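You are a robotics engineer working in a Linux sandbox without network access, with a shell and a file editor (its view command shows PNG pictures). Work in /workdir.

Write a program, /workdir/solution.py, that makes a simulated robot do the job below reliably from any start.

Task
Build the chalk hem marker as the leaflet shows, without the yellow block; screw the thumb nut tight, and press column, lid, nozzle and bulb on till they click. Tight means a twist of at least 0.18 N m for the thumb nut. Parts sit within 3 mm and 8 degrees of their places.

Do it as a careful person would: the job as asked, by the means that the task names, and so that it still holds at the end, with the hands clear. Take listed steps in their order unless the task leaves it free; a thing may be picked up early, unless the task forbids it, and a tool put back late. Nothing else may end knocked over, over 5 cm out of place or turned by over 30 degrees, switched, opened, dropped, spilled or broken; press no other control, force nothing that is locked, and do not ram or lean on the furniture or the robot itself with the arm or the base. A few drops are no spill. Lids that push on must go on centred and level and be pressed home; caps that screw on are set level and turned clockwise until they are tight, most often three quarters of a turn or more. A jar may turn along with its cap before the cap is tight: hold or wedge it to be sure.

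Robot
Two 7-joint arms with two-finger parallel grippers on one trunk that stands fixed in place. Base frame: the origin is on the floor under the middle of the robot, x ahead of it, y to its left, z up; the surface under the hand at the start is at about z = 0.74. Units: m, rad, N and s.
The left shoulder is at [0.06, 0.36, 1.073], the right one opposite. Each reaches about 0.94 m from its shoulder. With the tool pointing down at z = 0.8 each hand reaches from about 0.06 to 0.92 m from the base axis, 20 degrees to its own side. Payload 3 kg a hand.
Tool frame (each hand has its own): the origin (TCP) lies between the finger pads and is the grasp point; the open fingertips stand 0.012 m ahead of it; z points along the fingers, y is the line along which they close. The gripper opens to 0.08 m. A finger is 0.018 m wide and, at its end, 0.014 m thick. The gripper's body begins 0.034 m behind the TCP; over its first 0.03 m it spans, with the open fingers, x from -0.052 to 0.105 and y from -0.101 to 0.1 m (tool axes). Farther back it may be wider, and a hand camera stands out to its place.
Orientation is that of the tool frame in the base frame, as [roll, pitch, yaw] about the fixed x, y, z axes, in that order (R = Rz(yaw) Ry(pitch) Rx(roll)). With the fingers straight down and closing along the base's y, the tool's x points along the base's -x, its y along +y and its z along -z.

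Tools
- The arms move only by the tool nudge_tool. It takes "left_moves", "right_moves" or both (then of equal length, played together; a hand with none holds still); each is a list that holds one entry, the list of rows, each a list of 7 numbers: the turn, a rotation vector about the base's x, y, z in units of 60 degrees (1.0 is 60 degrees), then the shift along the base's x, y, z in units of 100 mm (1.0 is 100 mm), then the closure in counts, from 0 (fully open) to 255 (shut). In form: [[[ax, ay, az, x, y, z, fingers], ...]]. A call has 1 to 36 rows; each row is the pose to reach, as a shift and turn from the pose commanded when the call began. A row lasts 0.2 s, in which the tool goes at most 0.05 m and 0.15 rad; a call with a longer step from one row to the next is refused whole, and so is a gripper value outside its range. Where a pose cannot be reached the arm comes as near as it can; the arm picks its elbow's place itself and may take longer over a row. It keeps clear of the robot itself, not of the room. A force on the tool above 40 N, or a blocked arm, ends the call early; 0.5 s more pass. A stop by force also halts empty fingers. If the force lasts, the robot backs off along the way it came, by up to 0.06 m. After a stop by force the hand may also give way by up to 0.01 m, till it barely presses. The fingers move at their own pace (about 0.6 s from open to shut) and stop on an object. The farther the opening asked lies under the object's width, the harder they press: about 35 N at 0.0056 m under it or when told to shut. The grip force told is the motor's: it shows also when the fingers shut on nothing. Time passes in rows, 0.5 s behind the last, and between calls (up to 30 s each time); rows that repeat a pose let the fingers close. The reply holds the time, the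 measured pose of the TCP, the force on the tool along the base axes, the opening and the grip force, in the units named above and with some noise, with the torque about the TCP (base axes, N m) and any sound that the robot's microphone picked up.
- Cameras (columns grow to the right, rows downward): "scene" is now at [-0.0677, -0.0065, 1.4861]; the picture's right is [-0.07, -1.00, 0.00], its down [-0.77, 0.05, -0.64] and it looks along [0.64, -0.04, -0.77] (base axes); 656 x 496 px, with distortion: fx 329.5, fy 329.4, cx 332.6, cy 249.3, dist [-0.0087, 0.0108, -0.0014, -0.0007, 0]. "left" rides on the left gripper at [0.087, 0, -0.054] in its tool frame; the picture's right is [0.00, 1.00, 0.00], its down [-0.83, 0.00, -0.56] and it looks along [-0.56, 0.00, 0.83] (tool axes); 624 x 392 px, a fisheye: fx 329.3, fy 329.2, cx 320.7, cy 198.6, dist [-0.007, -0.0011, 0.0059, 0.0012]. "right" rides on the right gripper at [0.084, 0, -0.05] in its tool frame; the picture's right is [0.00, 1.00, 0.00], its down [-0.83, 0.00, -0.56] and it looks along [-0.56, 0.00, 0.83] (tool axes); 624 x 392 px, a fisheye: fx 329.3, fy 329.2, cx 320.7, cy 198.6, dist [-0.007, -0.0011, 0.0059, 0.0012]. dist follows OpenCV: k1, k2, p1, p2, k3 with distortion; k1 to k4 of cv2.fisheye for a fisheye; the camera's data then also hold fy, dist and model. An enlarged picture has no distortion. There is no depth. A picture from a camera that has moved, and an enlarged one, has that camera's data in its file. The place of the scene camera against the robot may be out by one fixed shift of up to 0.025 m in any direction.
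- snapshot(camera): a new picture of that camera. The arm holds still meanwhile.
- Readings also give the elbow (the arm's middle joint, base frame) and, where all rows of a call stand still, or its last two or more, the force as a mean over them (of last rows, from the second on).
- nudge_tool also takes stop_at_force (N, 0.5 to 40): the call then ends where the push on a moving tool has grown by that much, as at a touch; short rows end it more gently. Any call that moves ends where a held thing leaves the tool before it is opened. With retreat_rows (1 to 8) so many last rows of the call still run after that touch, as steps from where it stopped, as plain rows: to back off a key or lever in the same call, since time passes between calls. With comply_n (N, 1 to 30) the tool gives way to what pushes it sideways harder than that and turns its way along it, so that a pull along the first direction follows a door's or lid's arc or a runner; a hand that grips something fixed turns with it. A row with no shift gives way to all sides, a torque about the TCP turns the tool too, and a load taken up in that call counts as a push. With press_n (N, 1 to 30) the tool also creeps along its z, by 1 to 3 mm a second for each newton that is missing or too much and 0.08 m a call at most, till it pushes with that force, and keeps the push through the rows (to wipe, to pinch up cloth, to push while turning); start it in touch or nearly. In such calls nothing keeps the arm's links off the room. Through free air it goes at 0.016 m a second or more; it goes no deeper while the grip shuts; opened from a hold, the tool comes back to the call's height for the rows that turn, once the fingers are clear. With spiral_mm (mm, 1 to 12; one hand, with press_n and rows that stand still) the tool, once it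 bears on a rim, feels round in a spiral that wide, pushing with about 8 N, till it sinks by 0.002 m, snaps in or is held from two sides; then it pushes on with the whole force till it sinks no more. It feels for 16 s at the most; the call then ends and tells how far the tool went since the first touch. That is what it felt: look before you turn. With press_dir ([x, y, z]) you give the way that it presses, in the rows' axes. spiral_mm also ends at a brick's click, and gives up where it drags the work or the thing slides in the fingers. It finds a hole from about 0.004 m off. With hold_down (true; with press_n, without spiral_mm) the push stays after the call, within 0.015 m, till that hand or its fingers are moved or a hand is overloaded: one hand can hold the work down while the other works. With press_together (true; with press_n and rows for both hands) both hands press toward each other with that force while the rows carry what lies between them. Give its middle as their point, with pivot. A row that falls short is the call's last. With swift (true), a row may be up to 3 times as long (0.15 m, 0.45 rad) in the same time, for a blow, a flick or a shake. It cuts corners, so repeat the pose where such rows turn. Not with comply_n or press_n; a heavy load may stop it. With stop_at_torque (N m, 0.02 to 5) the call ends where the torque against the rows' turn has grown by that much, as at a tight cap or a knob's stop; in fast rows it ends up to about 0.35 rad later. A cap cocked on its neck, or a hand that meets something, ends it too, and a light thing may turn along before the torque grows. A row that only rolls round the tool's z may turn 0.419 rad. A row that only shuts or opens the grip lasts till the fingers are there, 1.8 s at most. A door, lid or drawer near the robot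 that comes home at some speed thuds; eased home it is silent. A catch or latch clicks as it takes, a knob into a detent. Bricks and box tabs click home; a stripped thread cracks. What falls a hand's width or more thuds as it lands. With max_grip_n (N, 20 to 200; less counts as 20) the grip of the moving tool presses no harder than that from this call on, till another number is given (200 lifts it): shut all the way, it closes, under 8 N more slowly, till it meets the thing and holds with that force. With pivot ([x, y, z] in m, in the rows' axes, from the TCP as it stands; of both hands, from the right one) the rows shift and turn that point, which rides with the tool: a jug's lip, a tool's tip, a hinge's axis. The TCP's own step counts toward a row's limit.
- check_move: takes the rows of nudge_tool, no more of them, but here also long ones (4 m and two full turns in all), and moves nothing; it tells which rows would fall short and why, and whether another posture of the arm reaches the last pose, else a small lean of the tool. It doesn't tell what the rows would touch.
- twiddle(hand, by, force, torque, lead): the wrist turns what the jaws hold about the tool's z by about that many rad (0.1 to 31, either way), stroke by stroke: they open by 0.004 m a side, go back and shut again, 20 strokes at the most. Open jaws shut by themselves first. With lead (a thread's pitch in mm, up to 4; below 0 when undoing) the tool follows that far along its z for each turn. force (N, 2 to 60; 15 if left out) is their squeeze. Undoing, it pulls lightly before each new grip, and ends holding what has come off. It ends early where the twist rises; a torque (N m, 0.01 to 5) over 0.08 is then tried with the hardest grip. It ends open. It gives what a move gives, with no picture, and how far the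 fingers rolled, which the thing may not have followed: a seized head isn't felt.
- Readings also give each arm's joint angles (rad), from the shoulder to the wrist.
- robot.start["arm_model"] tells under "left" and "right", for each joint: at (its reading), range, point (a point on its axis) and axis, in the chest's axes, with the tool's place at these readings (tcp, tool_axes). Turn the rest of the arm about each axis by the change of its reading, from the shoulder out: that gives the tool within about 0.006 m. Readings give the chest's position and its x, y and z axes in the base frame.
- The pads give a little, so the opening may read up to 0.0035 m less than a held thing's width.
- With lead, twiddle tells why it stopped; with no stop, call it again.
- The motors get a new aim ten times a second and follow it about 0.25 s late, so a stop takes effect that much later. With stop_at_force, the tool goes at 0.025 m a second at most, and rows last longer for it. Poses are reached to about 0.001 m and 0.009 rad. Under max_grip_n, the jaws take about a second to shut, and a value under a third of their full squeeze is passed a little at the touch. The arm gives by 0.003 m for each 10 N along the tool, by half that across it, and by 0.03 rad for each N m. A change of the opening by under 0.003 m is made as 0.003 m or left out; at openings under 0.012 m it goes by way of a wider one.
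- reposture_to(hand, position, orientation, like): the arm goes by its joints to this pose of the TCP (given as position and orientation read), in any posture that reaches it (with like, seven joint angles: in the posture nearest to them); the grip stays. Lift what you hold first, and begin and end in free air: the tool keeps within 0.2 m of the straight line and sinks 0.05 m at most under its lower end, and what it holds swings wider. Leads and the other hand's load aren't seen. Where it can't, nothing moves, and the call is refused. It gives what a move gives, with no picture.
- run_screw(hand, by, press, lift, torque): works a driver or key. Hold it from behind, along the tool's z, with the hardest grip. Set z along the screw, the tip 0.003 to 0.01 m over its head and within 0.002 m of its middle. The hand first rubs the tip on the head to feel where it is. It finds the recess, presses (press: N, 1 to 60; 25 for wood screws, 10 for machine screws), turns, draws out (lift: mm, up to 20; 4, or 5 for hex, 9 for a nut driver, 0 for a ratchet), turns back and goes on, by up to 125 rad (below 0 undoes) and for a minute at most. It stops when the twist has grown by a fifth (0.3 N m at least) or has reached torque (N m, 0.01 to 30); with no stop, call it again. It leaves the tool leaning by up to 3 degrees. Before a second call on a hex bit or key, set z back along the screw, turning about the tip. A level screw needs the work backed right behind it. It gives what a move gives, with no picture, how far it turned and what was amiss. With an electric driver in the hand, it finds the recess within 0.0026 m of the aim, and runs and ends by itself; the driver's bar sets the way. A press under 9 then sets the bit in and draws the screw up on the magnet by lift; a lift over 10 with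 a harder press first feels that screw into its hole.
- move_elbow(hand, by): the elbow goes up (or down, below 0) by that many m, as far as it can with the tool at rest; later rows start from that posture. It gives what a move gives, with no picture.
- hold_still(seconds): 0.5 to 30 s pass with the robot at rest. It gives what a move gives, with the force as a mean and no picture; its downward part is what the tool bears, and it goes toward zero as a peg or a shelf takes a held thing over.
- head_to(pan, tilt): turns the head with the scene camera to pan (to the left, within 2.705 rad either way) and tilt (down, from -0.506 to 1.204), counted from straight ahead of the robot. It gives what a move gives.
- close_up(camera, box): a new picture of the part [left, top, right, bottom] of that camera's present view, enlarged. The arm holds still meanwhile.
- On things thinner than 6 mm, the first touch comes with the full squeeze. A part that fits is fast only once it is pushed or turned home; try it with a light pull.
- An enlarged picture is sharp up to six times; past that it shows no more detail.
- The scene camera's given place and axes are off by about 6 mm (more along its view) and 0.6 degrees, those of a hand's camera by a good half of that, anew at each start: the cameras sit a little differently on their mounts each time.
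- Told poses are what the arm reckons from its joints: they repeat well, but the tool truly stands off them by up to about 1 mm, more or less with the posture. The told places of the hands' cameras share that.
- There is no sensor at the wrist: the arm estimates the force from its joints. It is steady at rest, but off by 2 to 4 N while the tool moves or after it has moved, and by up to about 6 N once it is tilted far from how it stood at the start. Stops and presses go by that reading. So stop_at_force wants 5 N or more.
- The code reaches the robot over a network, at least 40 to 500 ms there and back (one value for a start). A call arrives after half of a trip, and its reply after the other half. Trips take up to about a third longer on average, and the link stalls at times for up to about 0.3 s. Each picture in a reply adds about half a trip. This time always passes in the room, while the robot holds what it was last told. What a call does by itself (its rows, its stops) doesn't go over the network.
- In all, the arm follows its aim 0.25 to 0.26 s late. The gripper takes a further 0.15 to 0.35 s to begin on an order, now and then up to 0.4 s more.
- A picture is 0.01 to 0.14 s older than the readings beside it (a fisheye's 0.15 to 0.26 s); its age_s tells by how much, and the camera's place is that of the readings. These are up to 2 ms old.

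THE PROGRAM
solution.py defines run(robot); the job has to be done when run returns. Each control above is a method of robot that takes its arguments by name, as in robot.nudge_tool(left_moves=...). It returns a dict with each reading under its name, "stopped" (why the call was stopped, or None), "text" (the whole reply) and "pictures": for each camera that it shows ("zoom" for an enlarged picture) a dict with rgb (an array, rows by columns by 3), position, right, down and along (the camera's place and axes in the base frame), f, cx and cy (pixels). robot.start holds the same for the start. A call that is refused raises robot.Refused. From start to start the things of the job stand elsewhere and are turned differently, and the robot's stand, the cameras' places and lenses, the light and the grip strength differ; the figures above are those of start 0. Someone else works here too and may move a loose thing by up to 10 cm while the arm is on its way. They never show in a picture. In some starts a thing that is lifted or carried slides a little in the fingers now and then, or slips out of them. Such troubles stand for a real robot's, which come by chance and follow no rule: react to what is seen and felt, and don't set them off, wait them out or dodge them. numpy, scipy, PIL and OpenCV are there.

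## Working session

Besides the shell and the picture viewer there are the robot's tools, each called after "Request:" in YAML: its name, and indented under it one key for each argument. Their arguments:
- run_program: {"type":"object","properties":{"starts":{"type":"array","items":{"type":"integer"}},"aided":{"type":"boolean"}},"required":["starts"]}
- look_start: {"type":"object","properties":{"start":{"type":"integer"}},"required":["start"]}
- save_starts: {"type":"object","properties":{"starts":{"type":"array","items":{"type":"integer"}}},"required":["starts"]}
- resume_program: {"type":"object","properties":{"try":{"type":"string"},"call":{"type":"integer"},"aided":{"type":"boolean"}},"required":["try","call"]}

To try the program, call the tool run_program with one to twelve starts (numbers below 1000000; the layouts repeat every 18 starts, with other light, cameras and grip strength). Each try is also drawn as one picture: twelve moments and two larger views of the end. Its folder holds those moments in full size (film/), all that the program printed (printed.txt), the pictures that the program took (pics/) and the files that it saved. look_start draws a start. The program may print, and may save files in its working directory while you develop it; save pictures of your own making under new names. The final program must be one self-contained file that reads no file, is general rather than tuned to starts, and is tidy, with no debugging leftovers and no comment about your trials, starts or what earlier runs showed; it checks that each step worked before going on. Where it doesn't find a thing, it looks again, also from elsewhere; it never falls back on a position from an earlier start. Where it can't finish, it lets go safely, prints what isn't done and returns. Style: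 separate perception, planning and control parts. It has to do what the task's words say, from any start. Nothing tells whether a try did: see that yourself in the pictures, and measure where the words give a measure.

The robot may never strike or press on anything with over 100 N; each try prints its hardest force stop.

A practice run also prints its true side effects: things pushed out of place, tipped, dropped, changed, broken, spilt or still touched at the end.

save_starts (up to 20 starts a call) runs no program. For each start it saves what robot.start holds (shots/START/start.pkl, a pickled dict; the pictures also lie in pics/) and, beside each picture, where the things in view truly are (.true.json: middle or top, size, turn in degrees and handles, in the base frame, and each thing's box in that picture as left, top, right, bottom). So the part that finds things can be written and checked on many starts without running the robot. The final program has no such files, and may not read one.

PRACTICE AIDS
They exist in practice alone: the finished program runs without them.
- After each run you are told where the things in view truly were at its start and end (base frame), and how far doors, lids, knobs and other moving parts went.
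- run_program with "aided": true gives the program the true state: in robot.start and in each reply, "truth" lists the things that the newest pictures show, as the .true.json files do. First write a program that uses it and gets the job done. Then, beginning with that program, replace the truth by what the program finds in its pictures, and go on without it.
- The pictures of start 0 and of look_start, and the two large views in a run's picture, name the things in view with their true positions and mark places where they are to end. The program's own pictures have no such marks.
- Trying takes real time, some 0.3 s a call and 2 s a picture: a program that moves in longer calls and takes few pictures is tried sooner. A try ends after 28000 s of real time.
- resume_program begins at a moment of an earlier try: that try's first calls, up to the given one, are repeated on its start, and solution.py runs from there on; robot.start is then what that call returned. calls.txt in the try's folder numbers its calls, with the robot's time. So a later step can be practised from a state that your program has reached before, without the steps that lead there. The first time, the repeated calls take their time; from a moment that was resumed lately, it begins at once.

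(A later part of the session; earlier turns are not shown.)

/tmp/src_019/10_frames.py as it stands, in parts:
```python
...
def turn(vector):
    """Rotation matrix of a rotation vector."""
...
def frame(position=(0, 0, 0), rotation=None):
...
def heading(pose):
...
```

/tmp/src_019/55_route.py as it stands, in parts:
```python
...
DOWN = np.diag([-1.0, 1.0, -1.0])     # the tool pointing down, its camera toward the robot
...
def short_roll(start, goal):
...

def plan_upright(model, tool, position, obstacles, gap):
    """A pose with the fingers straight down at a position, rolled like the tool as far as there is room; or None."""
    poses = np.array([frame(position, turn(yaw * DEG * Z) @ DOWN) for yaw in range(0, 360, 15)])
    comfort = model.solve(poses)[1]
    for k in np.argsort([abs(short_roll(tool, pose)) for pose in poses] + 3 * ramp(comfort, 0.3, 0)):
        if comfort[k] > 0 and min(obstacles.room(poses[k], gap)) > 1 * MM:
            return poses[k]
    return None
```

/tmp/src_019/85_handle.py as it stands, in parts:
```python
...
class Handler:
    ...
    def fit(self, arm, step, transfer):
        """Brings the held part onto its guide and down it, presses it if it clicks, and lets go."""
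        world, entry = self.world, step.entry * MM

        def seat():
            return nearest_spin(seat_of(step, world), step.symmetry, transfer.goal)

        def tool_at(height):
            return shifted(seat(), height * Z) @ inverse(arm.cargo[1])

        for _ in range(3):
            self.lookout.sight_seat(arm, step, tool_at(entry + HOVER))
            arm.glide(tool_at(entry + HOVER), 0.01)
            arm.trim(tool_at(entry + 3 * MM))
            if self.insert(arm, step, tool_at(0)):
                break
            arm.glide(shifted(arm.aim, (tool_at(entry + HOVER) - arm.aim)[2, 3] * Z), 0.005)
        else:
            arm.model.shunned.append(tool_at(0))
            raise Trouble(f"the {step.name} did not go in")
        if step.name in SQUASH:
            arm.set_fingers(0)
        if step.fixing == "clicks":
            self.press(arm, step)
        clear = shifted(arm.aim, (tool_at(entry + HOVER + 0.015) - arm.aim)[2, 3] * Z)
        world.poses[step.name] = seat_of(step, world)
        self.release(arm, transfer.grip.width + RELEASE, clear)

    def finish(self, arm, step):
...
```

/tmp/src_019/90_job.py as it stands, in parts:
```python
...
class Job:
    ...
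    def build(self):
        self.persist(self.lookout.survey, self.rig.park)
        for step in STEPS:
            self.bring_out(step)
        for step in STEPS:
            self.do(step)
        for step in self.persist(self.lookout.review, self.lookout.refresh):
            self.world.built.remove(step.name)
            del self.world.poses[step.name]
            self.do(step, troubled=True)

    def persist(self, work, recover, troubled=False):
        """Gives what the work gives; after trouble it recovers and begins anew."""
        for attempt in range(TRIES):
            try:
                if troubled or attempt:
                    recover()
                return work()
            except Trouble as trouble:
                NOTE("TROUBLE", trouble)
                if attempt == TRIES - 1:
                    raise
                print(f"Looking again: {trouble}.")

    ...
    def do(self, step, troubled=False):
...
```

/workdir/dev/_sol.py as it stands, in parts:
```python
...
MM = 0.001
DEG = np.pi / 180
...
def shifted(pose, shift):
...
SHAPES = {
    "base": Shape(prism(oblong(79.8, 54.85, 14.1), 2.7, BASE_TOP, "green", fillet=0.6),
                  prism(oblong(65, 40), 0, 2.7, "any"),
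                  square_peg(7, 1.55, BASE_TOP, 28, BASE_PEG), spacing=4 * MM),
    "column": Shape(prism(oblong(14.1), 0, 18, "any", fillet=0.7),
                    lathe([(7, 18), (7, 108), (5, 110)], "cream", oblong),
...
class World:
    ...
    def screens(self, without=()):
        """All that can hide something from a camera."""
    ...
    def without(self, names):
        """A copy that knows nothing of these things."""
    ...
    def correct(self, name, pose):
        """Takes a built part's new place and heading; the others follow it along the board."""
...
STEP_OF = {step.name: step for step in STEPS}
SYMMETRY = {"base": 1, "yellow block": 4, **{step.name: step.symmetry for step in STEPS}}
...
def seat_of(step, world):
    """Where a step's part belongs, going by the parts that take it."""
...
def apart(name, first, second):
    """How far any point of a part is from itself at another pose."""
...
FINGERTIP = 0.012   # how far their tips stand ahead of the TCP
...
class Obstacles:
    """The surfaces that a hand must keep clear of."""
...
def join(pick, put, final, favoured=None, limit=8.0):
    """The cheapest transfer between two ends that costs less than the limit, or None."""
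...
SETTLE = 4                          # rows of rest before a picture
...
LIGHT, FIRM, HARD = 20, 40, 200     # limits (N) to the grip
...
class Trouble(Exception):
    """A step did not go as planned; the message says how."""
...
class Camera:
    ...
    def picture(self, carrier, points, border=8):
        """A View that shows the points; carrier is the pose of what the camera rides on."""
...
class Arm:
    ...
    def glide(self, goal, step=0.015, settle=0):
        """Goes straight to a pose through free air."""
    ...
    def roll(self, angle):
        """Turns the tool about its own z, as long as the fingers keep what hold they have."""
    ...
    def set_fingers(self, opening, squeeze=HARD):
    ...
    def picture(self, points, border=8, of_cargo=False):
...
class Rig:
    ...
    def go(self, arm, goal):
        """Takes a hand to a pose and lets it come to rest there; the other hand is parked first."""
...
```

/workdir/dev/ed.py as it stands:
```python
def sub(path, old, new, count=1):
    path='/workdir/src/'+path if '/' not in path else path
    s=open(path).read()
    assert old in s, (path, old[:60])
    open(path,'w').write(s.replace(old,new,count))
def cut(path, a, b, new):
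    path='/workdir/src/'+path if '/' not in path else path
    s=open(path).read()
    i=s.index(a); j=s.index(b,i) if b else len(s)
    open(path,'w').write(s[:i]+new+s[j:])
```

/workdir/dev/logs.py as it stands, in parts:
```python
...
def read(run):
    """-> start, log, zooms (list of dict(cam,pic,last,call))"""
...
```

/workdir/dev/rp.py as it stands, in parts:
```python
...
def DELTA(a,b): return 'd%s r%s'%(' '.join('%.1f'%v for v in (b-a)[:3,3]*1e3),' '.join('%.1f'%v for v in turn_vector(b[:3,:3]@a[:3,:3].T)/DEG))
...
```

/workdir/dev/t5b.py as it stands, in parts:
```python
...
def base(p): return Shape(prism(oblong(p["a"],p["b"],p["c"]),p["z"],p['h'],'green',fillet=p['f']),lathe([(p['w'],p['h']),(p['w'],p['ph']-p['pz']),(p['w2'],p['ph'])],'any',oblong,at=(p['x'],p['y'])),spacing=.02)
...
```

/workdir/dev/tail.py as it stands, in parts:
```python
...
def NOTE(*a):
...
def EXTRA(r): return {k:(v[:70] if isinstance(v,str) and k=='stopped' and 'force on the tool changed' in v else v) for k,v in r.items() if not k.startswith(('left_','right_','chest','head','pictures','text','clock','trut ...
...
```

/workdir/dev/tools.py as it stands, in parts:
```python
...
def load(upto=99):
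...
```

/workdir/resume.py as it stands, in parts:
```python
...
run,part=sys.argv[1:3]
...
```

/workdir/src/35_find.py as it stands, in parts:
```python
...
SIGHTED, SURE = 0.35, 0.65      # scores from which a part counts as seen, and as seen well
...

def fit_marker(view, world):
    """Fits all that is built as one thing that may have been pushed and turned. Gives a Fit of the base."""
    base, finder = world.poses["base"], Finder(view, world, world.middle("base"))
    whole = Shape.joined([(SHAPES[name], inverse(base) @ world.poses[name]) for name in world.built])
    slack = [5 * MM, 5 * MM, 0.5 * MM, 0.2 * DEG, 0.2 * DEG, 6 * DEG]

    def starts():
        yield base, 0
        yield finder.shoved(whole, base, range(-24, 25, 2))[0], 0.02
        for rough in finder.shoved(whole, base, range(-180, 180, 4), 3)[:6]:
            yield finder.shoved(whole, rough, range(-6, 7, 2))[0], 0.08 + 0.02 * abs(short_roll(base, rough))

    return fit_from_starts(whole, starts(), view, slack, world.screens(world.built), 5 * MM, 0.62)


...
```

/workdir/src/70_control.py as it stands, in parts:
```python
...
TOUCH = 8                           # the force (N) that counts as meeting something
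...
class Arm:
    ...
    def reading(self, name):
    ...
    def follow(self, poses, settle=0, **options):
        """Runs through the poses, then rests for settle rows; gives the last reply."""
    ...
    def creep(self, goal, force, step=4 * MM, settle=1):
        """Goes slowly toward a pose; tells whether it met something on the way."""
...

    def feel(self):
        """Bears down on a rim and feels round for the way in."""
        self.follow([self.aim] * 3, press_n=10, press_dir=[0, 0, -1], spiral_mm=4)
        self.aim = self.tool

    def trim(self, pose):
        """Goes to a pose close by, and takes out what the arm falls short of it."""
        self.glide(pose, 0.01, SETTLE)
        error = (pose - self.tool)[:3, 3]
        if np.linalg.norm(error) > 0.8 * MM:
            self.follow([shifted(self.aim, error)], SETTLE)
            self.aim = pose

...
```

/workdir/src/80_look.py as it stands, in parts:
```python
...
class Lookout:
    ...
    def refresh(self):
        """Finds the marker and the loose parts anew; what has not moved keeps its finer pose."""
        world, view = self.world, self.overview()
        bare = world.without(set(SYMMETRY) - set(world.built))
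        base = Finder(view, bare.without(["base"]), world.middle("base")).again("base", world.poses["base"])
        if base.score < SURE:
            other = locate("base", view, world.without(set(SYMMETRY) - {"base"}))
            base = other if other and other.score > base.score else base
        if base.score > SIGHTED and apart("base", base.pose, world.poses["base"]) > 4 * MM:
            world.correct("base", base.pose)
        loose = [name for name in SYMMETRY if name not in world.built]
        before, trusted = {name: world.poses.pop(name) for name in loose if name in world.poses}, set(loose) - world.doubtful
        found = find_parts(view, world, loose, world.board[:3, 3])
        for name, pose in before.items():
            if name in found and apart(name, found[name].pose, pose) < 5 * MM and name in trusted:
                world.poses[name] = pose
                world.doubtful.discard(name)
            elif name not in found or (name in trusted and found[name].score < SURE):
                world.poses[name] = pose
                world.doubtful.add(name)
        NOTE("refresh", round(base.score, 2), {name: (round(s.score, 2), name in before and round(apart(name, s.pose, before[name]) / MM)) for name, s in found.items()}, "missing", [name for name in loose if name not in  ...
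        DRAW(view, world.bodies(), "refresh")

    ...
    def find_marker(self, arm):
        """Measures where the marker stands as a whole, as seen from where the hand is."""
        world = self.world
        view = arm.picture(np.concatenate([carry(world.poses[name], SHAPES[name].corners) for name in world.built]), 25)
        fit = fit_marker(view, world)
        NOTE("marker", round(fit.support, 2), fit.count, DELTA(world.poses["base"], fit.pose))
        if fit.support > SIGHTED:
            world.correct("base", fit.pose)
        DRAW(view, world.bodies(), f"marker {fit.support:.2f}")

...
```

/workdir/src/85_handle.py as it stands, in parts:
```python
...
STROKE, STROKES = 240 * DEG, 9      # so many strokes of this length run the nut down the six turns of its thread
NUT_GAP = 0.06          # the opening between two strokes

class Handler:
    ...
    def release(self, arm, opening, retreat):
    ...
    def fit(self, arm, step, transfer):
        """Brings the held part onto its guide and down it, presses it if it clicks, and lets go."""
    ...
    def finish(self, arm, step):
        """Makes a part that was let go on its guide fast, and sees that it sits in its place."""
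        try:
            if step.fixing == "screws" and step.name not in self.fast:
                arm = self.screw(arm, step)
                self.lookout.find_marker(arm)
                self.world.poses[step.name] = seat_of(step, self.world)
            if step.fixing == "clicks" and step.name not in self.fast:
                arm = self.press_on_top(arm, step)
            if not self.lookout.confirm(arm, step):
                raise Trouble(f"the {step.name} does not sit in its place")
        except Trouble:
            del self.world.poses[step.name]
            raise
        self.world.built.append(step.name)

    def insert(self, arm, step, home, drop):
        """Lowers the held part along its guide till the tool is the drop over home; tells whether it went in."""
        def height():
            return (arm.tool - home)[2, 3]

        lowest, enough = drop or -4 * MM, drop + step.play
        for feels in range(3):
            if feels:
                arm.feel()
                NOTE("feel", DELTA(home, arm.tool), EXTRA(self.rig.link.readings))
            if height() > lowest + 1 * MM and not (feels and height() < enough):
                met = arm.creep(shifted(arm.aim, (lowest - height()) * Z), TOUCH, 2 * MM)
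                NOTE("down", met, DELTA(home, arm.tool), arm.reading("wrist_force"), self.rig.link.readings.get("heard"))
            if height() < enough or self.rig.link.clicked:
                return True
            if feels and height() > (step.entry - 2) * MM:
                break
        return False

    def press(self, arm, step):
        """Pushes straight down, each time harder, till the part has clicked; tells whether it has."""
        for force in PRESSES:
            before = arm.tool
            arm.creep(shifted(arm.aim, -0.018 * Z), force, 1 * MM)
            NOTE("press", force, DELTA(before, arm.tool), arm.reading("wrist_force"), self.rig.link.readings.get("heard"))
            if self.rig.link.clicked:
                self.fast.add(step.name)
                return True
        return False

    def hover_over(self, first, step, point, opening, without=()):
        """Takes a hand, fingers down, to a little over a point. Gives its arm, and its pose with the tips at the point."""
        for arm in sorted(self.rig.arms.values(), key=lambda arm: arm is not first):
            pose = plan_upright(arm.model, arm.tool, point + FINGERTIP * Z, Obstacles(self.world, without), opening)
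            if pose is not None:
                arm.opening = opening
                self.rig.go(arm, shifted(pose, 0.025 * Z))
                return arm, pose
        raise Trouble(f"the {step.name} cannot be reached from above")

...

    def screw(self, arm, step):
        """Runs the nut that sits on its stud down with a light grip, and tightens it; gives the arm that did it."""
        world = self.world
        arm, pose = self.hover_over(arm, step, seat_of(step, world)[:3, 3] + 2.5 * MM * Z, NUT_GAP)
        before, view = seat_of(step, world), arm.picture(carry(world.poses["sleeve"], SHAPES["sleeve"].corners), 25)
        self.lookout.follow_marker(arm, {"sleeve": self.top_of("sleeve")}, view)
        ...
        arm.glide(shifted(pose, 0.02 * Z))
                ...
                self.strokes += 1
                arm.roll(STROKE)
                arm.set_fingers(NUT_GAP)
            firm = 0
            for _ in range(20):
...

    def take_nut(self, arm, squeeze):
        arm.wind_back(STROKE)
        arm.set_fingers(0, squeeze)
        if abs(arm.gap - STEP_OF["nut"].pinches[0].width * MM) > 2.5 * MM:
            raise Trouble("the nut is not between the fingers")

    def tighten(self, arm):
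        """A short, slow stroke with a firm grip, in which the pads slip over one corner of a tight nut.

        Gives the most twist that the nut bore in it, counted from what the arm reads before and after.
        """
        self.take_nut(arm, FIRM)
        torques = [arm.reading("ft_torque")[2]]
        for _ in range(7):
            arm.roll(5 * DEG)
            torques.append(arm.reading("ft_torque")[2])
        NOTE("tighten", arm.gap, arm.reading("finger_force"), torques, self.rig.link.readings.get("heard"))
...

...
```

```bash
cd /workdir && export OMP_NUM_THREADS=1 OPENBLAS_NUM_THREADS=1 && python3 - <<'EOF'
import sys; sys.path.insert(0,'dev')
from ed import *
sub('35_find.py','world.screens(world.built), 5 * MM, 0.62)','world.screens(world.built), 5 * MM, 0.85)')
cut('80_look.py','''        bare = world.without(set(SYMMETRY) - set(world.built))''','''        loose = [name for name in SYMMETRY if name not in world.built]''','''        marker = fit_marker(view, world)
        if marker.support > MARKER_SEEN and apart("base", marker.pose, world.poses["base"]) > 4 * MM:
            world.correct("base", marker.pose)
''')
sub('80_look.py','NOTE("refresh", round(base.score, 2)','NOTE("refresh", round(marker.support, 2)')
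sub('80_look.py','''        if fit.support > SIGHTED:
            world.correct("base", fit.pose)''','''        if fit.support > MARKER_SEEN:
            world.correct("base", fit.pose)''')
sub('35_find.py','''def fit_marker(view, world):''','''MARKER_SEEN = 0.45      # the support from which such a fit is believed


def fit_marker(view, world):''')
# nut strokes: stop at once when the nut has left the fingers
sub('85_handle.py','''                arm.roll(STROKE)
                arm.set_fingers(NUT_GAP)
''','''                self.turn_nut(arm, STROKE)
                arm.set_fingers(NUT_GAP)
''')
sub('85_handle.py','''        arm.set_fingers(0, squeeze)
        if abs(arm.gap - STEP_OF["nut"].pinches[0].width * MM) > 2.5 * MM:
            raise Trouble("the nut is not between the fingers")
''','''        arm.set_fingers(0, squeeze)
        self.check_nut(arm)

    def turn_nut(self, arm, angle):
        arm.roll(angle)
        self.check_nut(arm)

    def check_nut(self, arm):
        if abs(arm.gap - STEP_OF["nut"].pinches[0].width * MM) > 2.5 * MM:
            raise Trouble("the nut is not between the fingers")
''')
sub('85_handle.py','''            arm.roll(5 * DEG)
''','''            self.turn_nut(arm, 5 * DEG)
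''')
EOF
python3 - <<'EOF'
import pickle,glob,numpy as np
g=[]
for r in sorted(glob.glob('/workdir/runs/023_*')):
    st,log=pickle.load(open(r+'/log.pkl','rb')); L=open(r+'/notes.txt').read().splitlines()
    a=[int(l[1:l.index(']')]) for l in L if 'guide sleeve' in l][-1]; b=[int(l[1:l.index(']')]) for l in L if '] twist' in l][-1]
    gaps=[];F=[];off=[];stops=0
    for n,k,q in log[a:b]:
        if n!='nudge_tool': continue
        h='left' if 'left_moves' in k else 'right'
        if k[h+'_moves'][0][0][6]==255:
            gaps.append(q[h+'_finger_gap']);F.append(np.hypot(*q[h+'_wrist_force'][:2])); stops+=bool(q['stopped'])
            t={x['name']:x for x in q['truth']}
            if 'thumb nut' in t: off.append(np.hypot(*(np.array(t['thumb nut']['centre'][:2])-q[h+'_position'][:2])))
    print(r[-7:],len(gaps),min(gaps),max(gaps),'F %.1f %.1f'%(np.mean(F),max(F)),'off %.1f %.1f'%(np.mean(off)*1e3,max(off)*1e3),stops,[l.split()[-1] for l in L if '] twist' in l],[' '.join(l.split()[4:]) for l in L if '] marker' in l and int(l[1:l.index(']')])>b][0])
EOF
```

```text
start54 43 0.0285 0.0297 F 4.6 7.8 off 2.1 5.4 0 ['0.42', '0.39'] d-3.0 -1.1 0.1 r0.1 -0.0 -4.6
start55 43 0.0286 0.0296 F 4.8 8.6 off 2.3 5.6 0 ['0.41', '0.18'] d-2.1 -2.5 -0.1 r0.1 0.0 -1.4
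start56 43 0.0286 0.0296 F 2.1 7.0 off 0.7 1.1 0 ['0.33', '0.21'] d0.2 0.3 0.2 r0.0 0.0 -1.4
start57 43 0.0286 0.0295 F 3.7 8.3 off 1.1 2.8 0 ['0.26', '0.25'] d-0.6 -1.3 -0.2 r0.2 0.0 -0.7
start58 40 0.0286 0.0296 F 1.8 5.1 off 0.3 1.3 0 ['0.4', '0.47'] d-0.0 0.1 -0.0 r-0.0 -0.0 -0.8
start60 43 0.0286 0.0298 F 4.3 9.6 off 2.2 3.7 0 ['0.29', '0.48'] d0.7 3.4 -0.1 r-0.0 0.0 -3.4
start61 43 0.0287 0.0296 F 1.6 3.6 off 0.4 0.9 0 ['0.31', '0.37'] d0.1 0.0 -0.2 r-0.1 -0.0 -0.1
start62 43 0.0286 0.0296 F 4.3 8.6 off 1.0 2.7 0 ['0.31', '0.26'] d-0.2 -1.9 -0.3 r0.1 -0.1 -2.0
start63 43 0.0286 0.0293 F 4.5 8.7 off 0.7 1.8 0 ['0.49', '0.46'] d10.1 2.4 0.3 r0.1 0.1 -11.2
start66 43 0.0286 0.0294 F 4.7 10.2 off 1.7 3.3 0 ['0.31', '0.31'] d-0.8 -1.3 0.2 r0.1 0.0 -2.4
```

```bash
cd /workdir && cat > dev/t54.py <<'EOF'
import pickle,glob,sys,numpy as np
from scipy.spatial.transform import Rotation as Ro
r='/workdir/runs/'+sys.argv[1]
st,log=pickle.load(open(r+'/log.pkl','rb')); L=open(r+'/notes.txt').read().splitlines()
a=[int(l[1:l.index(']')]) for l in L if 'guide sleeve' in l][-1]
p0=None
for i,(n,k,q) in enumerate(log[a:a+int(sys.argv[2])],a+1):
    if n!='nudge_tool': print(i,n); continue
    h='left' if 'left_moves' in k else 'right'
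    t={x['name']:x for x in q['truth']}; R=Ro.from_euler('xyz',q[h+'_orientation']).as_matrix(); p=np.array(q[h+'_position'])
    if p0 is None: p0=p
    c=np.array(t['thumb nut']['centre'])
    print(i,len(k[h+'_moves'][0]),'shut' if k[h+'_moves'][0][0][6]==255 else 'open','tool',((p-p0)*1e3).round(1),'nut',((c-p0)*1e3).round(0),'in tool',(R.T@(c-p)*1e3).round(1),'tilt %.1f'%np.degrees(np.arccos(-R[2,2])),'F',q[h+'_wrist_force'],'j7 %.2f'%q[h+'_joint angles'][6],'base',t['hem marker base']['yaw'],q[h+'_finger_gap'])
EOF
python3 dev/t54.py 023_start55 45
```

```text
142 1 open tool [0. 0. 0.] nut [ -2.  -0. -23.] in tool [-2.  -0.3 23.3] tilt 0.1 F [0.3, -2.0, 1.9] j7 -2.19 base -91.0 0.0595
143 7 open tool [  0.5   0.3 -20.3] nut [ -2.  -0. -23.] in tool [-2.5 -0.2  3. ] tilt 0.1 F [-0.8, -1.4, 1.3] j7 -2.19 base -91.0 0.0595
144 6 open tool [  0.    1.2 -19.5] nut [ -2.  -0. -23.] in tool [ 1.  -2.2  3.8] tilt 0.3 F [-0.3, -0.4, 0.5] j7 -0.03 base -91.0 0.0595
145 3 open tool [  1.2   0.1 -19.8] nut [ -2.  -0. -23.] in tool [2.8 1.6 3.5] tilt 0.1 F [0.1, -0.6, 0.8] j7 1.05 base -91.0 0.0595
146 2 shut tool [  0.7   1.1 -20.4] nut [ -2.  -0. -23.] in tool [3.  0.5 2.9] tilt 0.1 F [-0.4, -0.6, 0.7] j7 1.04 base -91.0 0.0296
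147 6 shut tool [ -1.6  -2.6 -20.9] nut [ -2.  -0. -23.] in tool [ 2.3 -0.6  2.4] tilt 0.0 F [-2.1, -5.8, 0.8] j7 -1.07 base -91.0 0.0296
148 5 shut tool [ -0.9   0.6 -21.4] nut [  1.  -0. -23.] in tool [ 2.1 -0.1  1.9] tilt 0.4 F [-4.2, -0.2, 0.5] j7 -2.84 base -90.0 0.0296
149 2 open tool [ -1.3   0.6 -21.5] nut [  0.  -0. -23.] in tool [1.5 0.2 1.8] tilt 0.4 F [0.6, -0.6, 0.7] j7 -2.84 base -90.0 0.0595
150 6 open tool [  0.    0.9 -19.9] nut [  0.  -0. -23.] in tool [-1.  -0.3  3.4] tilt 0.3 F [-0.1, -1.6, 0.5] j7 -0.73 base -90.0 0.0595
151 5 open tool [  0.4   0.9 -20. ] nut [  0.  -0. -23.] in tool [ 0.9 -0.7  3.3] tilt 0.1 F [-0.3, -1.1, -0.2] j7 1.02 base -90.0 0.0595
152 2 shut tool [  0.5  -0.6 -19.7] nut [  0.  -0. -23.] in tool [0.2 0.6 3.6] tilt 0.1 F [0.9, -3.9, -0.5] j7 1.01 base -90.0 0.0296
153 6 shut tool [  0.3  -0.4 -20.5] nut [  0.  -0. -24.] in tool [ 0.2 -0.3  3.8] tilt 0.1 F [0.0, -4.2, 0.6] j7 -1.10 base -90.0 0.0296
154 5 shut tool [  0.   -0.2 -21.1] nut [  0.  -0. -24.] in tool [ 0.  -0.   3.2] tilt 0.0 F [2.4, -5.6, 0.3] j7 -2.86 base -90.0 0.0296
155 2 open tool [  0.   -0.2 -21.1] nut [  0.  -0. -24.] in tool [ 0.  -0.   3.2] tilt 0.1 F [0.2, -1.8, 0.3] j7 -2.86 base -90.0 0.0595
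156 6 open tool [  1.1   0.5 -19.7] nut [  0.  -0. -24.] in tool [-0.4 -1.2  4.6] tilt 0.1 F [0.1, -1.0, -1.1] j7 -0.75 base -90.0 0.0595
157 5 open tool [  0.8   1.  -20.6] nut [  0.  -0. -24.] in tool [ 1.3 -0.6  3.7] tilt 0.2 F [-0.1, -1.6, 0.2] j7 1.00 base -90.0 0.0595
158 2 shut tool [  0.5  -0.2 -20.4] nut [ -1.  -0. -24.] in tool [1.3 0.8 3.9] tilt 0.1 F [1.5, -4.1, -0.7] j7 1.00 base -91.0 0.0294
159 6 shut tool [  0.   -0.1 -21.1] nut [ -1.  -1. -24.] in tool [-1.2 -0.8  3.2] tilt 0.1 F [-3.5, -1.9, -0.6] j7 -1.11 base -91.0 0.0288
160 5 shut tool [  0.1  -1.  -21.7] nut [ -1.  -0. -25.] in tool [-1.3 -0.2  3.6] tilt 0.1 F [-1.5, -4.8, -0.3] j7 -2.88 base -91.0 0.0288
161 2 open tool [  0.7   0.2 -20.4] nut [ -1.  -1. -25.] in tool [-0.8  2.   4.9] tilt 0.1 F [-0.1, -1.8, -0.2] j7 -2.88 base -91.0 0.0598
162 6 open tool [  0.4   0.5 -20.8] nut [ -1.  -1. -25.] in tool [-1.3 -1.8  4.5] tilt 0.2 F [-0.5, -1.8, 0.4] j7 -0.76 base -91.0 0.0598
163 5 open tool [  1.4   0.5 -19.7] nut [ -1.  -1. -25.] in tool [ 3.  -0.2  5.6] tilt 0.2 F [0.7, -0.7, -0.9] j7 1.00 base -91.0 0.0598
164 2 shut tool [  1.    0.  -20.2] nut [ -2.  -1. -25.] in tool [3.2 0.5 5.1] tilt 0.3 F [0.9, -0.6, -0.2] j7 1.00 base -91.0 0.0288
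165 6 shut tool [ -1.6  -3.6 -20.6] nut [ -2.  -1. -25.] in tool [ 2.3 -0.8  4.7] tilt 0.1 F [-3.3, -6.8, 0.7] j7 -1.11 base -91.0 0.0288
166 5 shut tool [ -1.2   0.1 -21.3] nut [  0.  -1. -25.] in tool [1.7 0.6 4. ] tilt 0.3 F [-4.8, -0.6, 0.3] j7 -2.88 base -90.0 0.0288
167 2 open tool [ -1.4   0.1 -21.3] nut [  0.  -1. -25.] in tool [1.9 0.5 4. ] tilt 0.2 F [0.1, -0.5, 0.3] j7 -2.88 base -90.0 0.0598
168 6 open tool [  0.3  -0.2 -19.8] nut [  0.  -1. -25.] in tool [-0.9 -0.5  5.5] tilt 0.1 F [-1.9, -2.1, -0.2] j7 -0.76 base -90.0 0.0598
169 5 open tool [  0.7   0.6 -20.9] nut [  0.  -1. -25.] in tool [ 1.5 -1.2  4.4] tilt 0.0 F [0.2, -1.1, 0.7] j7 1.00 base -90.0 0.0598
170 2 shut tool [  0.6  -1.  -20.5] nut [ -1.  -1. -25.] in tool [1.5 0.7 4.8] tilt 0.1 F [2.9, -5.3, 0.5] j7 0.99 base -91.0 0.0288
171 6 shut tool [ -0.8  -2.3 -21. ] nut [ -1.  -1. -26.] in tool [ 1.1 -0.4  5.3] tilt 0.0 F [-0.8, -7.2, 0.5] j7 -1.11 base -91.0 0.0288
172 5 shut tool [ -1.2  -1.  -22. ] nut [ -1.  -1. -26.] in tool [0.3 0.1 4.3] tilt 0.1 F [-2.7, -3.0, 0.6] j7 -2.87 base -91.0 0.0288
173 2 open tool [  0.6   0.5 -19.9] nut [ -1.  -1. -26.] in tool [-0.6  2.2  6.4] tilt 0.1 F [0.0, -2.1, 0.3] j7 -2.88 base -91.0 0.0598
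174 6 open tool [  1.    0.4 -19.5] nut [ -1.  -1. -26.] in tool [-1.1 -2.3  6.8] tilt 0.3 F [0.9, -0.8, -0.9] j7 -0.75 base -91.0 0.0598
175 5 open tool [  0.5   0.8 -20.7] nut [ -1.  -1. -26.] in tool [ 2.3 -0.9  5.6] tilt 0.2 F [-1.3, -1.0, -0.2] j7 0.99 base -91.0 0.0598
176 2 shut tool [  0.7  -0.6 -20. ] nut [ -2.  -1. -26.] in tool [2.6 0.9 6.3] tilt 0.1 F [0.2, -3.5, 0.1] j7 0.99 base -91.0 0.0288
177 6 shut tool [ -0.9  -3.4 -20.4] nut [ -1.  -1. -26.] in tool [ 2.2 -0.5  5.9] tilt 0.2 F [-1.1, -8.5, 1.2] j7 -1.11 base -91.0 0.0288
178 5 shut tool [ -1.1   0.1 -21.4] nut [  0.  -1. -27.] in tool [1.6 0.6 5.9] tilt 0.2 F [-3.9, -0.7, 0.2] j7 -2.88 base -90.0 0.0288
179 2 open tool [ -1.4   0.1 -21.5] nut [  0.  -1. -27.] in tool [1.9 0.5 5.8] tilt 0.2 F [0.5, -2.3, -0.1] j7 -2.88 base -90.0 0.0598
180 6 open tool [  1.    0.9 -20.7] nut [  0.  -1. -27.] in tool [-1.8 -1.4  6.6] tilt 0.2 F [-1.0, -0.4, 0.0] j7 -0.76 base -90.0 0.0598
181 5 open tool [  0.2   0.5 -20. ] nut [  0.  -1. -27.] in tool [ 1.1 -1.4  7.3] tilt 0.1 F [-0.2, -2.5, -1.4] j7 1.00 base -90.0 0.0598
182 2 shut tool [  0.4  -1.  -19.9] nut [ -1.  -1. -27.] in tool [1.3 0.5 7.4] tilt 0.1 F [-2.1, -4.4, -1.4] j7 0.99 base -91.0 0.0288
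183 6 shut tool [ -0.5  -1.8 -20.4] nut [ -1.  -1. -27.] in tool [ 0.5 -0.6  6.9] tilt 0.2 F [-0.6, -5.3, -0.6] j7 -1.11 base -91.0 0.0288
184 5 shut tool [ -0.9  -0.4 -21.2] nut [ -1.  -1. -27.] in tool [0.3 0.7 6.1] tilt 0.2 F [-2.1, -2.8, 0.0] j7 -2.88 base -91.0 0.0288
185 2 open tool [ -1.   -0.4 -21.2] nut [ -1.  -1. -27.] in tool [0.4 0.7 6.1] tilt 0.2 F [1.4, -0.1, 0.0] j7 -2.88 base -91.0 0.0598
186 6 open tool [  0.8   0.9 -20.3] nut [ -1.  -1. -27.] in tool [-1.7 -2.2  7. ] tilt 0.2 F [-0.2, -1.7, -1.2] j7 -0.75 base -91.0 0.0598
```

```bash
cd /workdir && export OMP_NUM_THREADS=1 OPENBLAS_NUM_THREADS=1 && python3 - <<'EOF'
import sys; sys.path.insert(0,'dev')
from ed import *
cut('70_control.py','''    def feel(self):''','''    def trim(''','''    def bear_down(self, feel):
        """Pushes gently straight down; if it is to feel, also round in a spiral for the way in."""
        self.follow([self.aim] * 5, press_n=10, press_dir=[0, 0, -1], **({"spiral_mm": 4} if feel else {}))
        self.aim = self.tool

''')
cut('85_handle.py','''        lowest, enough = drop or -4 * MM, drop + step.play''','''    def press(self''','''        def is_in():
            return height() < drop + step.play or self.rig.link.clicked

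        stuck_at = np.inf
        for feel in (False, True, False, True):
            if height() < stuck_at - 2 * MM:
                met = arm.creep(shifted(arm.aim, ((drop or -4 * MM) - height()) * Z), TOUCH, 2 * MM)
                NOTE("down", met, DELTA(home, arm.tool), arm.reading("wrist_force"), self.rig.link.readings.get("heard"))
            if not is_in():
                stuck_at = height()
                arm.bear_down(feel)
                NOTE("feel" if feel else "bear", DELTA(home, arm.tool), EXTRA(self.rig.link.readings))
            if is_in() or (feel and height() > (step.entry - 2) * MM):
                break
        return is_in()

''')
EOF
awk '/===== bulb/,0' runs/023_start60/notes.txt | cut -c1-200 | head -30;  awk '/===== pipe/,/===== bulb/' runs/023_start57/notes.txt | cut -c1-200; python3 dev/tr.py '023_start6[0-3]' 2 10 | cut -c1-180
```

```text
[354] ===== bulb t=760
[359] study bulb [(0.96, 78), (0.96, 79)] d0.4 0.4 1.0 r1.3 0.5 -0.6
[359] plan bulb right True 5.9 slant 24 70 tcp [ 8.3  4.2 44.4]
[361] inspect bulb (0.95, array([-0. , -0.1, -0.3]), 78.1)
[363] grasp bulb True 0.0499 0.0 d-1.6 0.2 2.6 r0.2 -0.1 0.2
[365] TROUBLE the fingers did not close on the bulb
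[373] refresh 0.81 {'yellow block': (0.96, 0), 'bulb': (0.94, 5)} missing []
[375] marker 0.84 148 d0.4 -0.2 -0.4 r-0.0 -0.1 -0.3
[376] on guide 0.01 d0.1 0.3 8.8 r-0.7 0.0 -0.0
[381] study bulb [(0.95, 78), (0.95, 79)] d0.6 0.3 1.0 r0.2 -1.1 -0.1
[381] plan bulb right True 7.2 slant 23 70 tcp [ 8.3  4.2 44.4]
[383] inspect bulb (0.95, array([-0. ,  0.1, -0.5]), 78.1)
[386] grasp bulb False 0.0283 32.6 d-0.3 -0.2 0.6 r-0.1 -0.1 -0.0
[391] guide carriage 0.61 236 d-1.7 0.3 0.0 r0.0 0.0 -1.0
[395] down True d0.6 -0.1 11.0 r0.1 -0.0 -0.0 [2.6, -2.2, 4.5] None
[396] feel d-2.6 -3.0 2.8 r0.3 -0.5 -1.4 {'stopped': 'stopped in row 3 (right hand): it sank and bears again, or is held from two sides; the commanded pose is now the measured one', 'the right tool we
[397] press 22 d0.1 0.3 -0.3 r-0.0 0.2 -0.2 [1.9, -1.9, 5.8] None
[398] press 32 d0.3 0.2 -0.2 r-0.4 -0.2 -0.3 [-0.3, -2.6, 8.7] None
[402] guide carriage 0.69 242 d1.1 0.9 0.0 r0.0 -0.0 1.0
[406] down True d0.6 -0.4 11.0 r0.6 0.2 0.6 [2.1, -1.8, 4.8] None
[407] feel d-2.8 -2.6 2.7 r0.7 -0.1 -0.2 {'stopped': 'stopped in row 3 (right hand): it sank and bears again, or is held from two sides; the commanded pose is now the measured one', 'the right tool we
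[408] press 22 d0.0 0.4 -0.2 r-0.6 -0.1 -0.2 [-1.1, -2.3, 6.5] None
[409] press 32 d0.1 0.5 -0.2 r-0.5 -0.1 -0.4 [-3.3, -3.2, 8.9] None
[415] press 22 d1.1 0.0 -1.3 r0.0 0.0 0.0 [-0.5, -0.8, 1.6] snap
[417] seated bulb 0.98 0.96 293 d0.7 -0.6 -0.1 r-0.3 -0.1 0.0
[419] marker 0.78 174 d0.8 -1.5 -0.4 r0.1 0.1 -0.1
[420] seated nut 0.86 0.87 348 d-0.2 0.2 -0.9 r-0.0 0.5 -0.0
[421] seated jar 0.82 0.64 48 d0.2 -0.5 -0.7 r-0.5 -0.6 -0.0
[422] seated lid 0.88 0.91 218 d0.3 0.1 -0.6 r-0.1 -0.1 0.0
[423] seated nozzle 0.88 0.87 308 d0.5 0.0 -0.0 r0.0 -0.3 -0.1
[343] ===== pipe t=741
[343] plan pipe right True 0.7 slant 1 0 tcp [ 0.  0. 23.]
[345] inspect pipe (0.86, array([ 2.5,  0.3, -0.8]), 0.8)
[348] grasp pipe False 0.0 21.8 d-0.4 1.1 -0.2 r-0.2 -0.0 -0.3
[350] TROUBLE the fingers did not close on the pipe
[358] refresh 0.95 {'yellow block': (0.94, 1), 'bulb': (0.93, 2), 'pipe': (0.73, 105)} missing []
[358] plan pipe right True 1.0 slant 2 0 tcp [ 0.  0. 23.]
[360] inspect pipe (0.68, array([ 7.6,  0.8, -4.6]), 90.1)
[360] plan pipe right True 4.4 slant 10 80 tcp [ 8.9  0.  21.6]
[363] inspect pipe (0.79, array([ 0. ,  0.5, -0.8]), 89.6)
[366] grasp pipe False 0.0532 30.2 d0.7 -0.3 -0.6 r0.3 0.3 0.1
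[370] held pipe 0.97 d-0.0 -0.0 -0.0 r0.5 0.7 0.3 gap 0.0532
[371] guide lid 0.84 292 d-0.4 0.1 0.0 r0.0 0.0 0.0
[371] guide nozzle 0.74 290 d0.1 0.6 -0.0 r0.0 -0.0 0.3
[375] down True d-0.1 -0.0 1.2 r0.4 0.1 -0.1 [-2.0, -0.1, 4.2] None
[378] seated pipe 0.88 0.55 288 d0.1 -0.1 -0.0 r-0.5 -0.1 -0.2
[378] ===== bulb t=803
## 023_start60
   [66] inspect red block (0.89, ([ 1.2,  0. , -0. ]), 1.2)
   [69] grasp red block False 0.0252 34.8 d-0.1 -0.6 -0.6 r0.1 0.6 0.2
   [71] TROUBLE the part slipped out of the left hand

   [361] inspect bulb (0.95, ([-0. , -0.1, -0.3]), 78.1)
   [363] grasp bulb True 0.0499 0.0 d-1.6 0.2 2.6 r0.2 -0.1 0.2
   [365] TROUBLE the fingers did not close on the bulb

  ! 71 [] stopped in row 15 (left hand): the held thing left the tool; the commanded pose is now the measured one None
## 023_start61
   [281] inspect nozzle (0.86, ([-0.1,  0. , -0.5]), 90.1)
   [284] grasp nozzle False 0.0175 32.5 d0.5 0.2 -0.4 r-0.1 0.1 0.0
   [286] TROUBLE the part slipped out of the right hand

  ! 286 [] stopped in row 15 (right hand): the held thing left the tool; the commanded pose is now the measured one None
## 023_start62
   [119] inspect sleeve (0.86, ([-0.9, -0.4, -0.9]), 1.5)
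   [122] grasp sleeve False 0.0238 29.8 d-0.1 -0.6 -0.4 r-0.1 0.1 -0.0
   [124] TROUBLE the part slipped out of the left hand

  ! 124 [] stopped in row 18 (left hand): the held thing left the tool; the commanded pose is now the measured one None
## 023_start63
   [38] plan blue block left True 1.1 slant 0 0 tcp [ 0.  0. 29.]
   [41] inspect blue block None
   [41] TROUBLE the blue block is not where it was
```

```bash
cd /workdir && export OMP_NUM_THREADS=1 OPENBLAS_NUM_THREADS=1 && cat resume.py; cat build.sh; grep -n "def heading" -A4 src/10_frames.py; python3 - <<'EOF'
import sys; sys.path.insert(0,'dev')
from ed import *
sub('55_route.py','''def plan_upright(model, tool, position, obstacles, gap):
    """A pose with the fingers straight down at a position, rolled like the tool as far as there is room; or None."""
    poses = np.array([frame(position, turn(yaw * DEG * Z) @ DOWN) for yaw in range(0, 360, 15)])
''','''def plan_upright(model, tool, position, yaws, obstacles, gap):
    """A pose with the fingers straight down at a position, at the yaw nearest the tool's that has room; or None."""
    poses = np.array([frame(position, turn(yaw * Z) @ DOWN) for yaw in yaws])
''')
cut('85_handle.py','''    def hover_over(self''','''    def screw(self''','''    def hover_over(self, name, height, opening, yaws=ANY_YAW, without=()):
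        """Takes a hand, fingers down, over a part. Gives its arm, and its pose with the tips at a height on the part."""
        position = self.world.poses[name][:3, 3] + (height + FINGERTIP) * Z
        for arm in sorted(self.rig.arms.values(), key=lambda arm: arm.parked):
            pose = plan_upright(arm.model, arm.tool, position, yaws, Obstacles(self.world, without), opening)
            if pose is not None:
                arm.opening = opening
                self.rig.go(arm, shifted(pose, 0.025 * Z))
                return arm, pose
        raise Trouble(f"the {name} cannot be reached from above")

    def press_on_top(self, step):
        """Presses a part home with shut fingers; gives the arm that did it."""
        arm, pose = self.hover_over(step.name, SHAPES[step.name].corners[:, 2].max() + 5 * MM, 0, without=[step.name])
        arm.creep(shifted(pose, -8 * MM * Z), TOUCH, 2 * MM)
        self.press(arm, step)
        arm.opening = 0.04
        arm.glide(shifted(pose, 0.04 * Z), settle=SETTLE)
        return arm

    def square_nozzle(self):
        """Turns the nozzle, which has play on its peg, back in line with the base by a pinch on its flats."""
        world, opening = self.world, 0.032
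        if abs(short_roll(world.poses["base"], world.poses["nozzle"])) > 4 * DEG:
            arm, pose = self.hover_over("nozzle", 28 * MM, opening, heading(world.poses["base"]) + np.radians([90, 270]))
            if not arm.creep(pose, TOUCH):
                arm.set_fingers(0, LIGHT)
            self.release(arm, opening, shifted(pose, 0.05 * Z))
            world.poses["nozzle"] = seat_of(STEP_OF["nozzle"], world)

''')
sub('85_handle.py','''    def screw(self, arm, step):''','''    def screw(self, step):''')
sub('85_handle.py','''        arm, pose = self.hover_over(arm, step, seat_of(step, world)[:3, 3] + 2.5 * MM * Z, NUT_GAP)
        before, view = seat_of(step, world), arm.picture(''','''        world.poses[step.name] = before = seat_of(step, world)
        arm, pose = self.hover_over(step.name, 2.5 * MM, NUT_GAP)
        view = arm.picture(''')
sub('85_handle.py','arm = self.screw(arm, step)','arm = self.screw(step)')
sub('85_handle.py','arm = self.press_on_top(arm, step)','arm = self.press_on_top(step)')
sub('85_handle.py','''NUT_GAP = 0.06 ''','''ANY_YAW = np.arange(0, 360, 15) * DEG
NUT_GAP = 0.06 ''')
EOF
grep -n "top_of" src/*.py; sed -n '/def screw/,/def take_nut/p' src/85_handle.py
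```

```text
"""python3 resume.py RUN PART -> dev solution.py that goes on from that checkpoint; prints the call to resume at."""
import sys,pickle,base64,zlib,subprocess,glob,numpy as np
run,part=sys.argv[1:3]
st=pickle.load(open(glob.glob('/workdir/runs/%s/cp_%s.pkl'%(run,part))[0],'rb'))
s=dict(st['start']); s.pop('truth',None); s['pictures']={c:dict(p,rgb=p['rgb'].shape) for c,p in s['pictures'].items()}; st['start']=s
st['readings'].pop('truth',None)
blob=base64.b64encode(zlib.compress(pickle.dumps(st))).decode()
open('/workdir/dev/_resume.py','w').write('_CP=%r\n'%blob+'''
def _resumed(rec):
    import base64,zlib
    st=_pickle.loads(zlib.decompress(base64.b64decode(_CP))); now=rec.start
    for p in st['start']['pictures'].values(): p['rgb']=np.zeros(p['rgb'],np.uint8)
    rec.start=st['start']; rec.base=st['call']
    job=Job(rec); r=job.rig; r.link.readings=now if 'left_position' in now else st['readings']
    r.world.board=st['board']; r.world.poses=st['poses']; r.world.built=st['built']; r.world.doubtful=st.get('doubtful',set()); r.scene.mount,r.scene.grey=st['scene']
    for h,a in r.arms.items(): a.camera.mount,a.camera.grey,a.aim,a.opening=st['arms'][h]
    job.lookout.survey=lambda:None; job.handler.fast=st.get('fast',set())
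    _RESUME_HOOK(job,st)
    global Job_
    real=Job
    globals()['Job']=lambda robot:job
    try: _run0(rec)
    finally: globals()['Job']=real
_run0=_run; _run=_resumed
''')
subprocess.run(['/workdir/build.sh','dev/tail.py','dev/_resume.py']+sys.argv[3:]); print('call',st['call'])
#!/bin/bash
# build.sh [extra files...] -> solution.py  (no args: final)
cd /workdir; cat src/*.py "$@" > solution.py; python3 -c "import ast;ast.parse(open('solution.py').read())"
59:def heading(pose):
60-    return float(np.arctan2(pose[1, 0], pose[0, 0]))
61-
62-
63-def ramp(value, low, high):
src/85_handle.py:212:        self.lookout.follow_marker(arm, {"sleeve": self.top_of("sleeve")}, view)
src/85_handle.py:263:    def top_of(self, name):
    def screw(self, step):
        """Runs the nut that sits on its stud down with a light grip, and tightens it; gives the arm that did it."""
        world = self.world
        world.poses[step.name] = before = seat_of(step, world)
        arm, pose = self.hover_over(step.name, 2.5 * MM, NUT_GAP)
        view = arm.picture(carry(world.poses["sleeve"], SHAPES["sleeve"].corners), 25)
        self.lookout.follow_marker(arm, {"sleeve": self.top_of("sleeve")}, view)
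        world.poses[step.name] = seat_of(step, world)
        pose = shifted(pose, (world.poses[step.name] - before)[:3, 3])
        arm.glide(shifted(pose, 0.02 * Z))
        try:
            if arm.creep(pose, TOUCH):
                raise Trouble("the fingers do not get round the nut")
            while self.strokes < STROKES:
                self.take_nut(arm, LIGHT)
                self.strokes += 1
                self.turn_nut(arm, STROKE)
                arm.set_fingers(NUT_GAP)
            firm = 0
            for _ in range(20):
                firm = firm + 1 if self.tighten(arm) >= TIGHT else 0
                if firm == 2:
                    self.fast.add(step.name)
                    return arm
            raise Trouble("the nut did not get tight")
        finally:
            self.release(arm, NUT_GAP, shifted(arm.aim, 0.04 * Z))

    def take_nut(self, arm, squeeze):
```

```bash
cd /workdir && export OMP_NUM_THREADS=1 OPENBLAS_NUM_THREADS=1 && python3 - <<'EOF'
import sys; sys.path.insert(0,'dev')
from ed import *
cut('85_handle.py','''    def square_nozzle(self):''','''    def screw(self''','''    def square_nozzle(self):
        """Turns the nozzle, which has play on its peg, in line with the base by a pinch on its flats."""
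        world, opening = self.world, 0.032
        arm, pose = self.hover_over("nozzle", 28 * MM, opening, heading(world.poses["base"]) + np.radians([90, 270]))
        if not arm.creep(pose, TOUCH):
            arm.set_fingers(0, LIGHT)
        self.release(arm, opening, shifted(pose, 0.05 * Z))
        world.poses["nozzle"] = seat_of(STEP_OF["nozzle"], world)

''')
cut('90_job.py','''        for step in self.persist(self.lookout.review''','''    def persist(''','''        for _ in range(3):
            if not self.put_right():
                break

    def put_right(self):
        """Looks the finished marker over and mends what is amiss; tells whether anything was."""
        world = self.world
        missed = self.persist(self.lookout.review, self.lookout.refresh)
        for step in missed:
            world.built.remove(step.name)
            del world.poses[step.name]
            self.do(step, troubled=True)
        askew = abs(short_roll(world.poses["base"], world.poses["nozzle"])) > 4 * DEG
        if askew:
            self.persist(self.handler.square_nozzle, self.lookout.refresh)
        return askew or bool(missed)

''')
EOF
python3 resume.py 023_start61 bulb; python3 dev/undefined.py
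```

```text
call 339
undefined REC in NOTE
undefined REC in DRAW
undefined REC in _do_marked
unused ['SOUND', '_tb', 'side']
unused methods []
unknown attrs []
```

Request:
resume_program:
  try: "023_start61"
  call: 339
  aided: true

```text
start 61: the program ran to its end; ended at 843 s after 75 calls; force stops 0; side effects: none; picture: runs/024_start61/film.png
truly, at the start (base frame, m): hem marker base middle [0.563, 0.028, 0.763], turned 33.0 degrees; blue gauge block middle [0.733, 0.172, 0.763], turned -42.0 degrees; red gauge block middle [0.671, 0.244, 0.756], turned -44.0 degrees; marker carriage middle [0.5, -0.19, 0.764], turned 1.0 degrees; top sleeve middle [0.751, 0.007, 0.76], turned 163.0 degrees; chalk jar middle [0.614, -0.21, 0.77], turned 100.0 degrees; chalk sieve middle [0.745, -0.355, 0.755], turned 114.0 degrees; feed pipe middle [0.462, -0.262, 0.755], turned 98.0 degrees; scale column middle [0.687, 0.106, 0.811], turned -87.0 degrees; thumb nut middle [0.592, 0.222, 0.754], turned 83.0 degrees; jar lid middle [0.501, -0.382, 0.756], turned -25.0 degrees; fan nozzle middle [0.626, -0.353, 0.76], turned 73.0 degrees; puffer bulb middle [0.746, 0.11, 0.766], turned -38.0 degrees; yellow gauge block middle [0.682, 0.196, 0.759], turned -77.0 degrees; hem marker work board middle [0.605, -0.049, 0.75], turned -87.0 degrees
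truly, at the end (base frame, m): hem marker base middle [0.563, 0.028, 0.763], turned 33.0 degrees; blue gauge block middle [0.597, 0.064, 0.795], turned -58.0 degrees; red gauge block middle [0.598, 0.064, 0.816], turned 33.0 degrees; marker carriage middle [0.565, 0.03, 0.838], turned 33.0 degrees; top sleeve middle [0.598, 0.064, 0.864], turned -147.0 degrees; chalk jar middle [0.558, 0.043, 0.849], turned 139.0 degrees; chalk sieve middle [0.557, 0.043, 0.86], turned 173.0 degrees; feed pipe middle [0.569, 0.027, 0.879], turned 34.0 degrees; scale column middle [0.597, 0.064, 0.826], turned -57.0 degrees; thumb nut middle [0.597, 0.064, 0.88], turned -54.0 degrees; jar lid middle [0.558, 0.043, 0.87], turned -119.0 degrees; fan nozzle middle [0.587, -0.002, 0.853], turned 32.0 degrees; puffer bulb middle [0.518, 0.018, 0.856], turned -162.0 degrees; yellow gauge block middle [0.682, 0.196, 0.759], turned -77.0 degrees
The hem marker is built.
real 500 s, cpu 42 s
```

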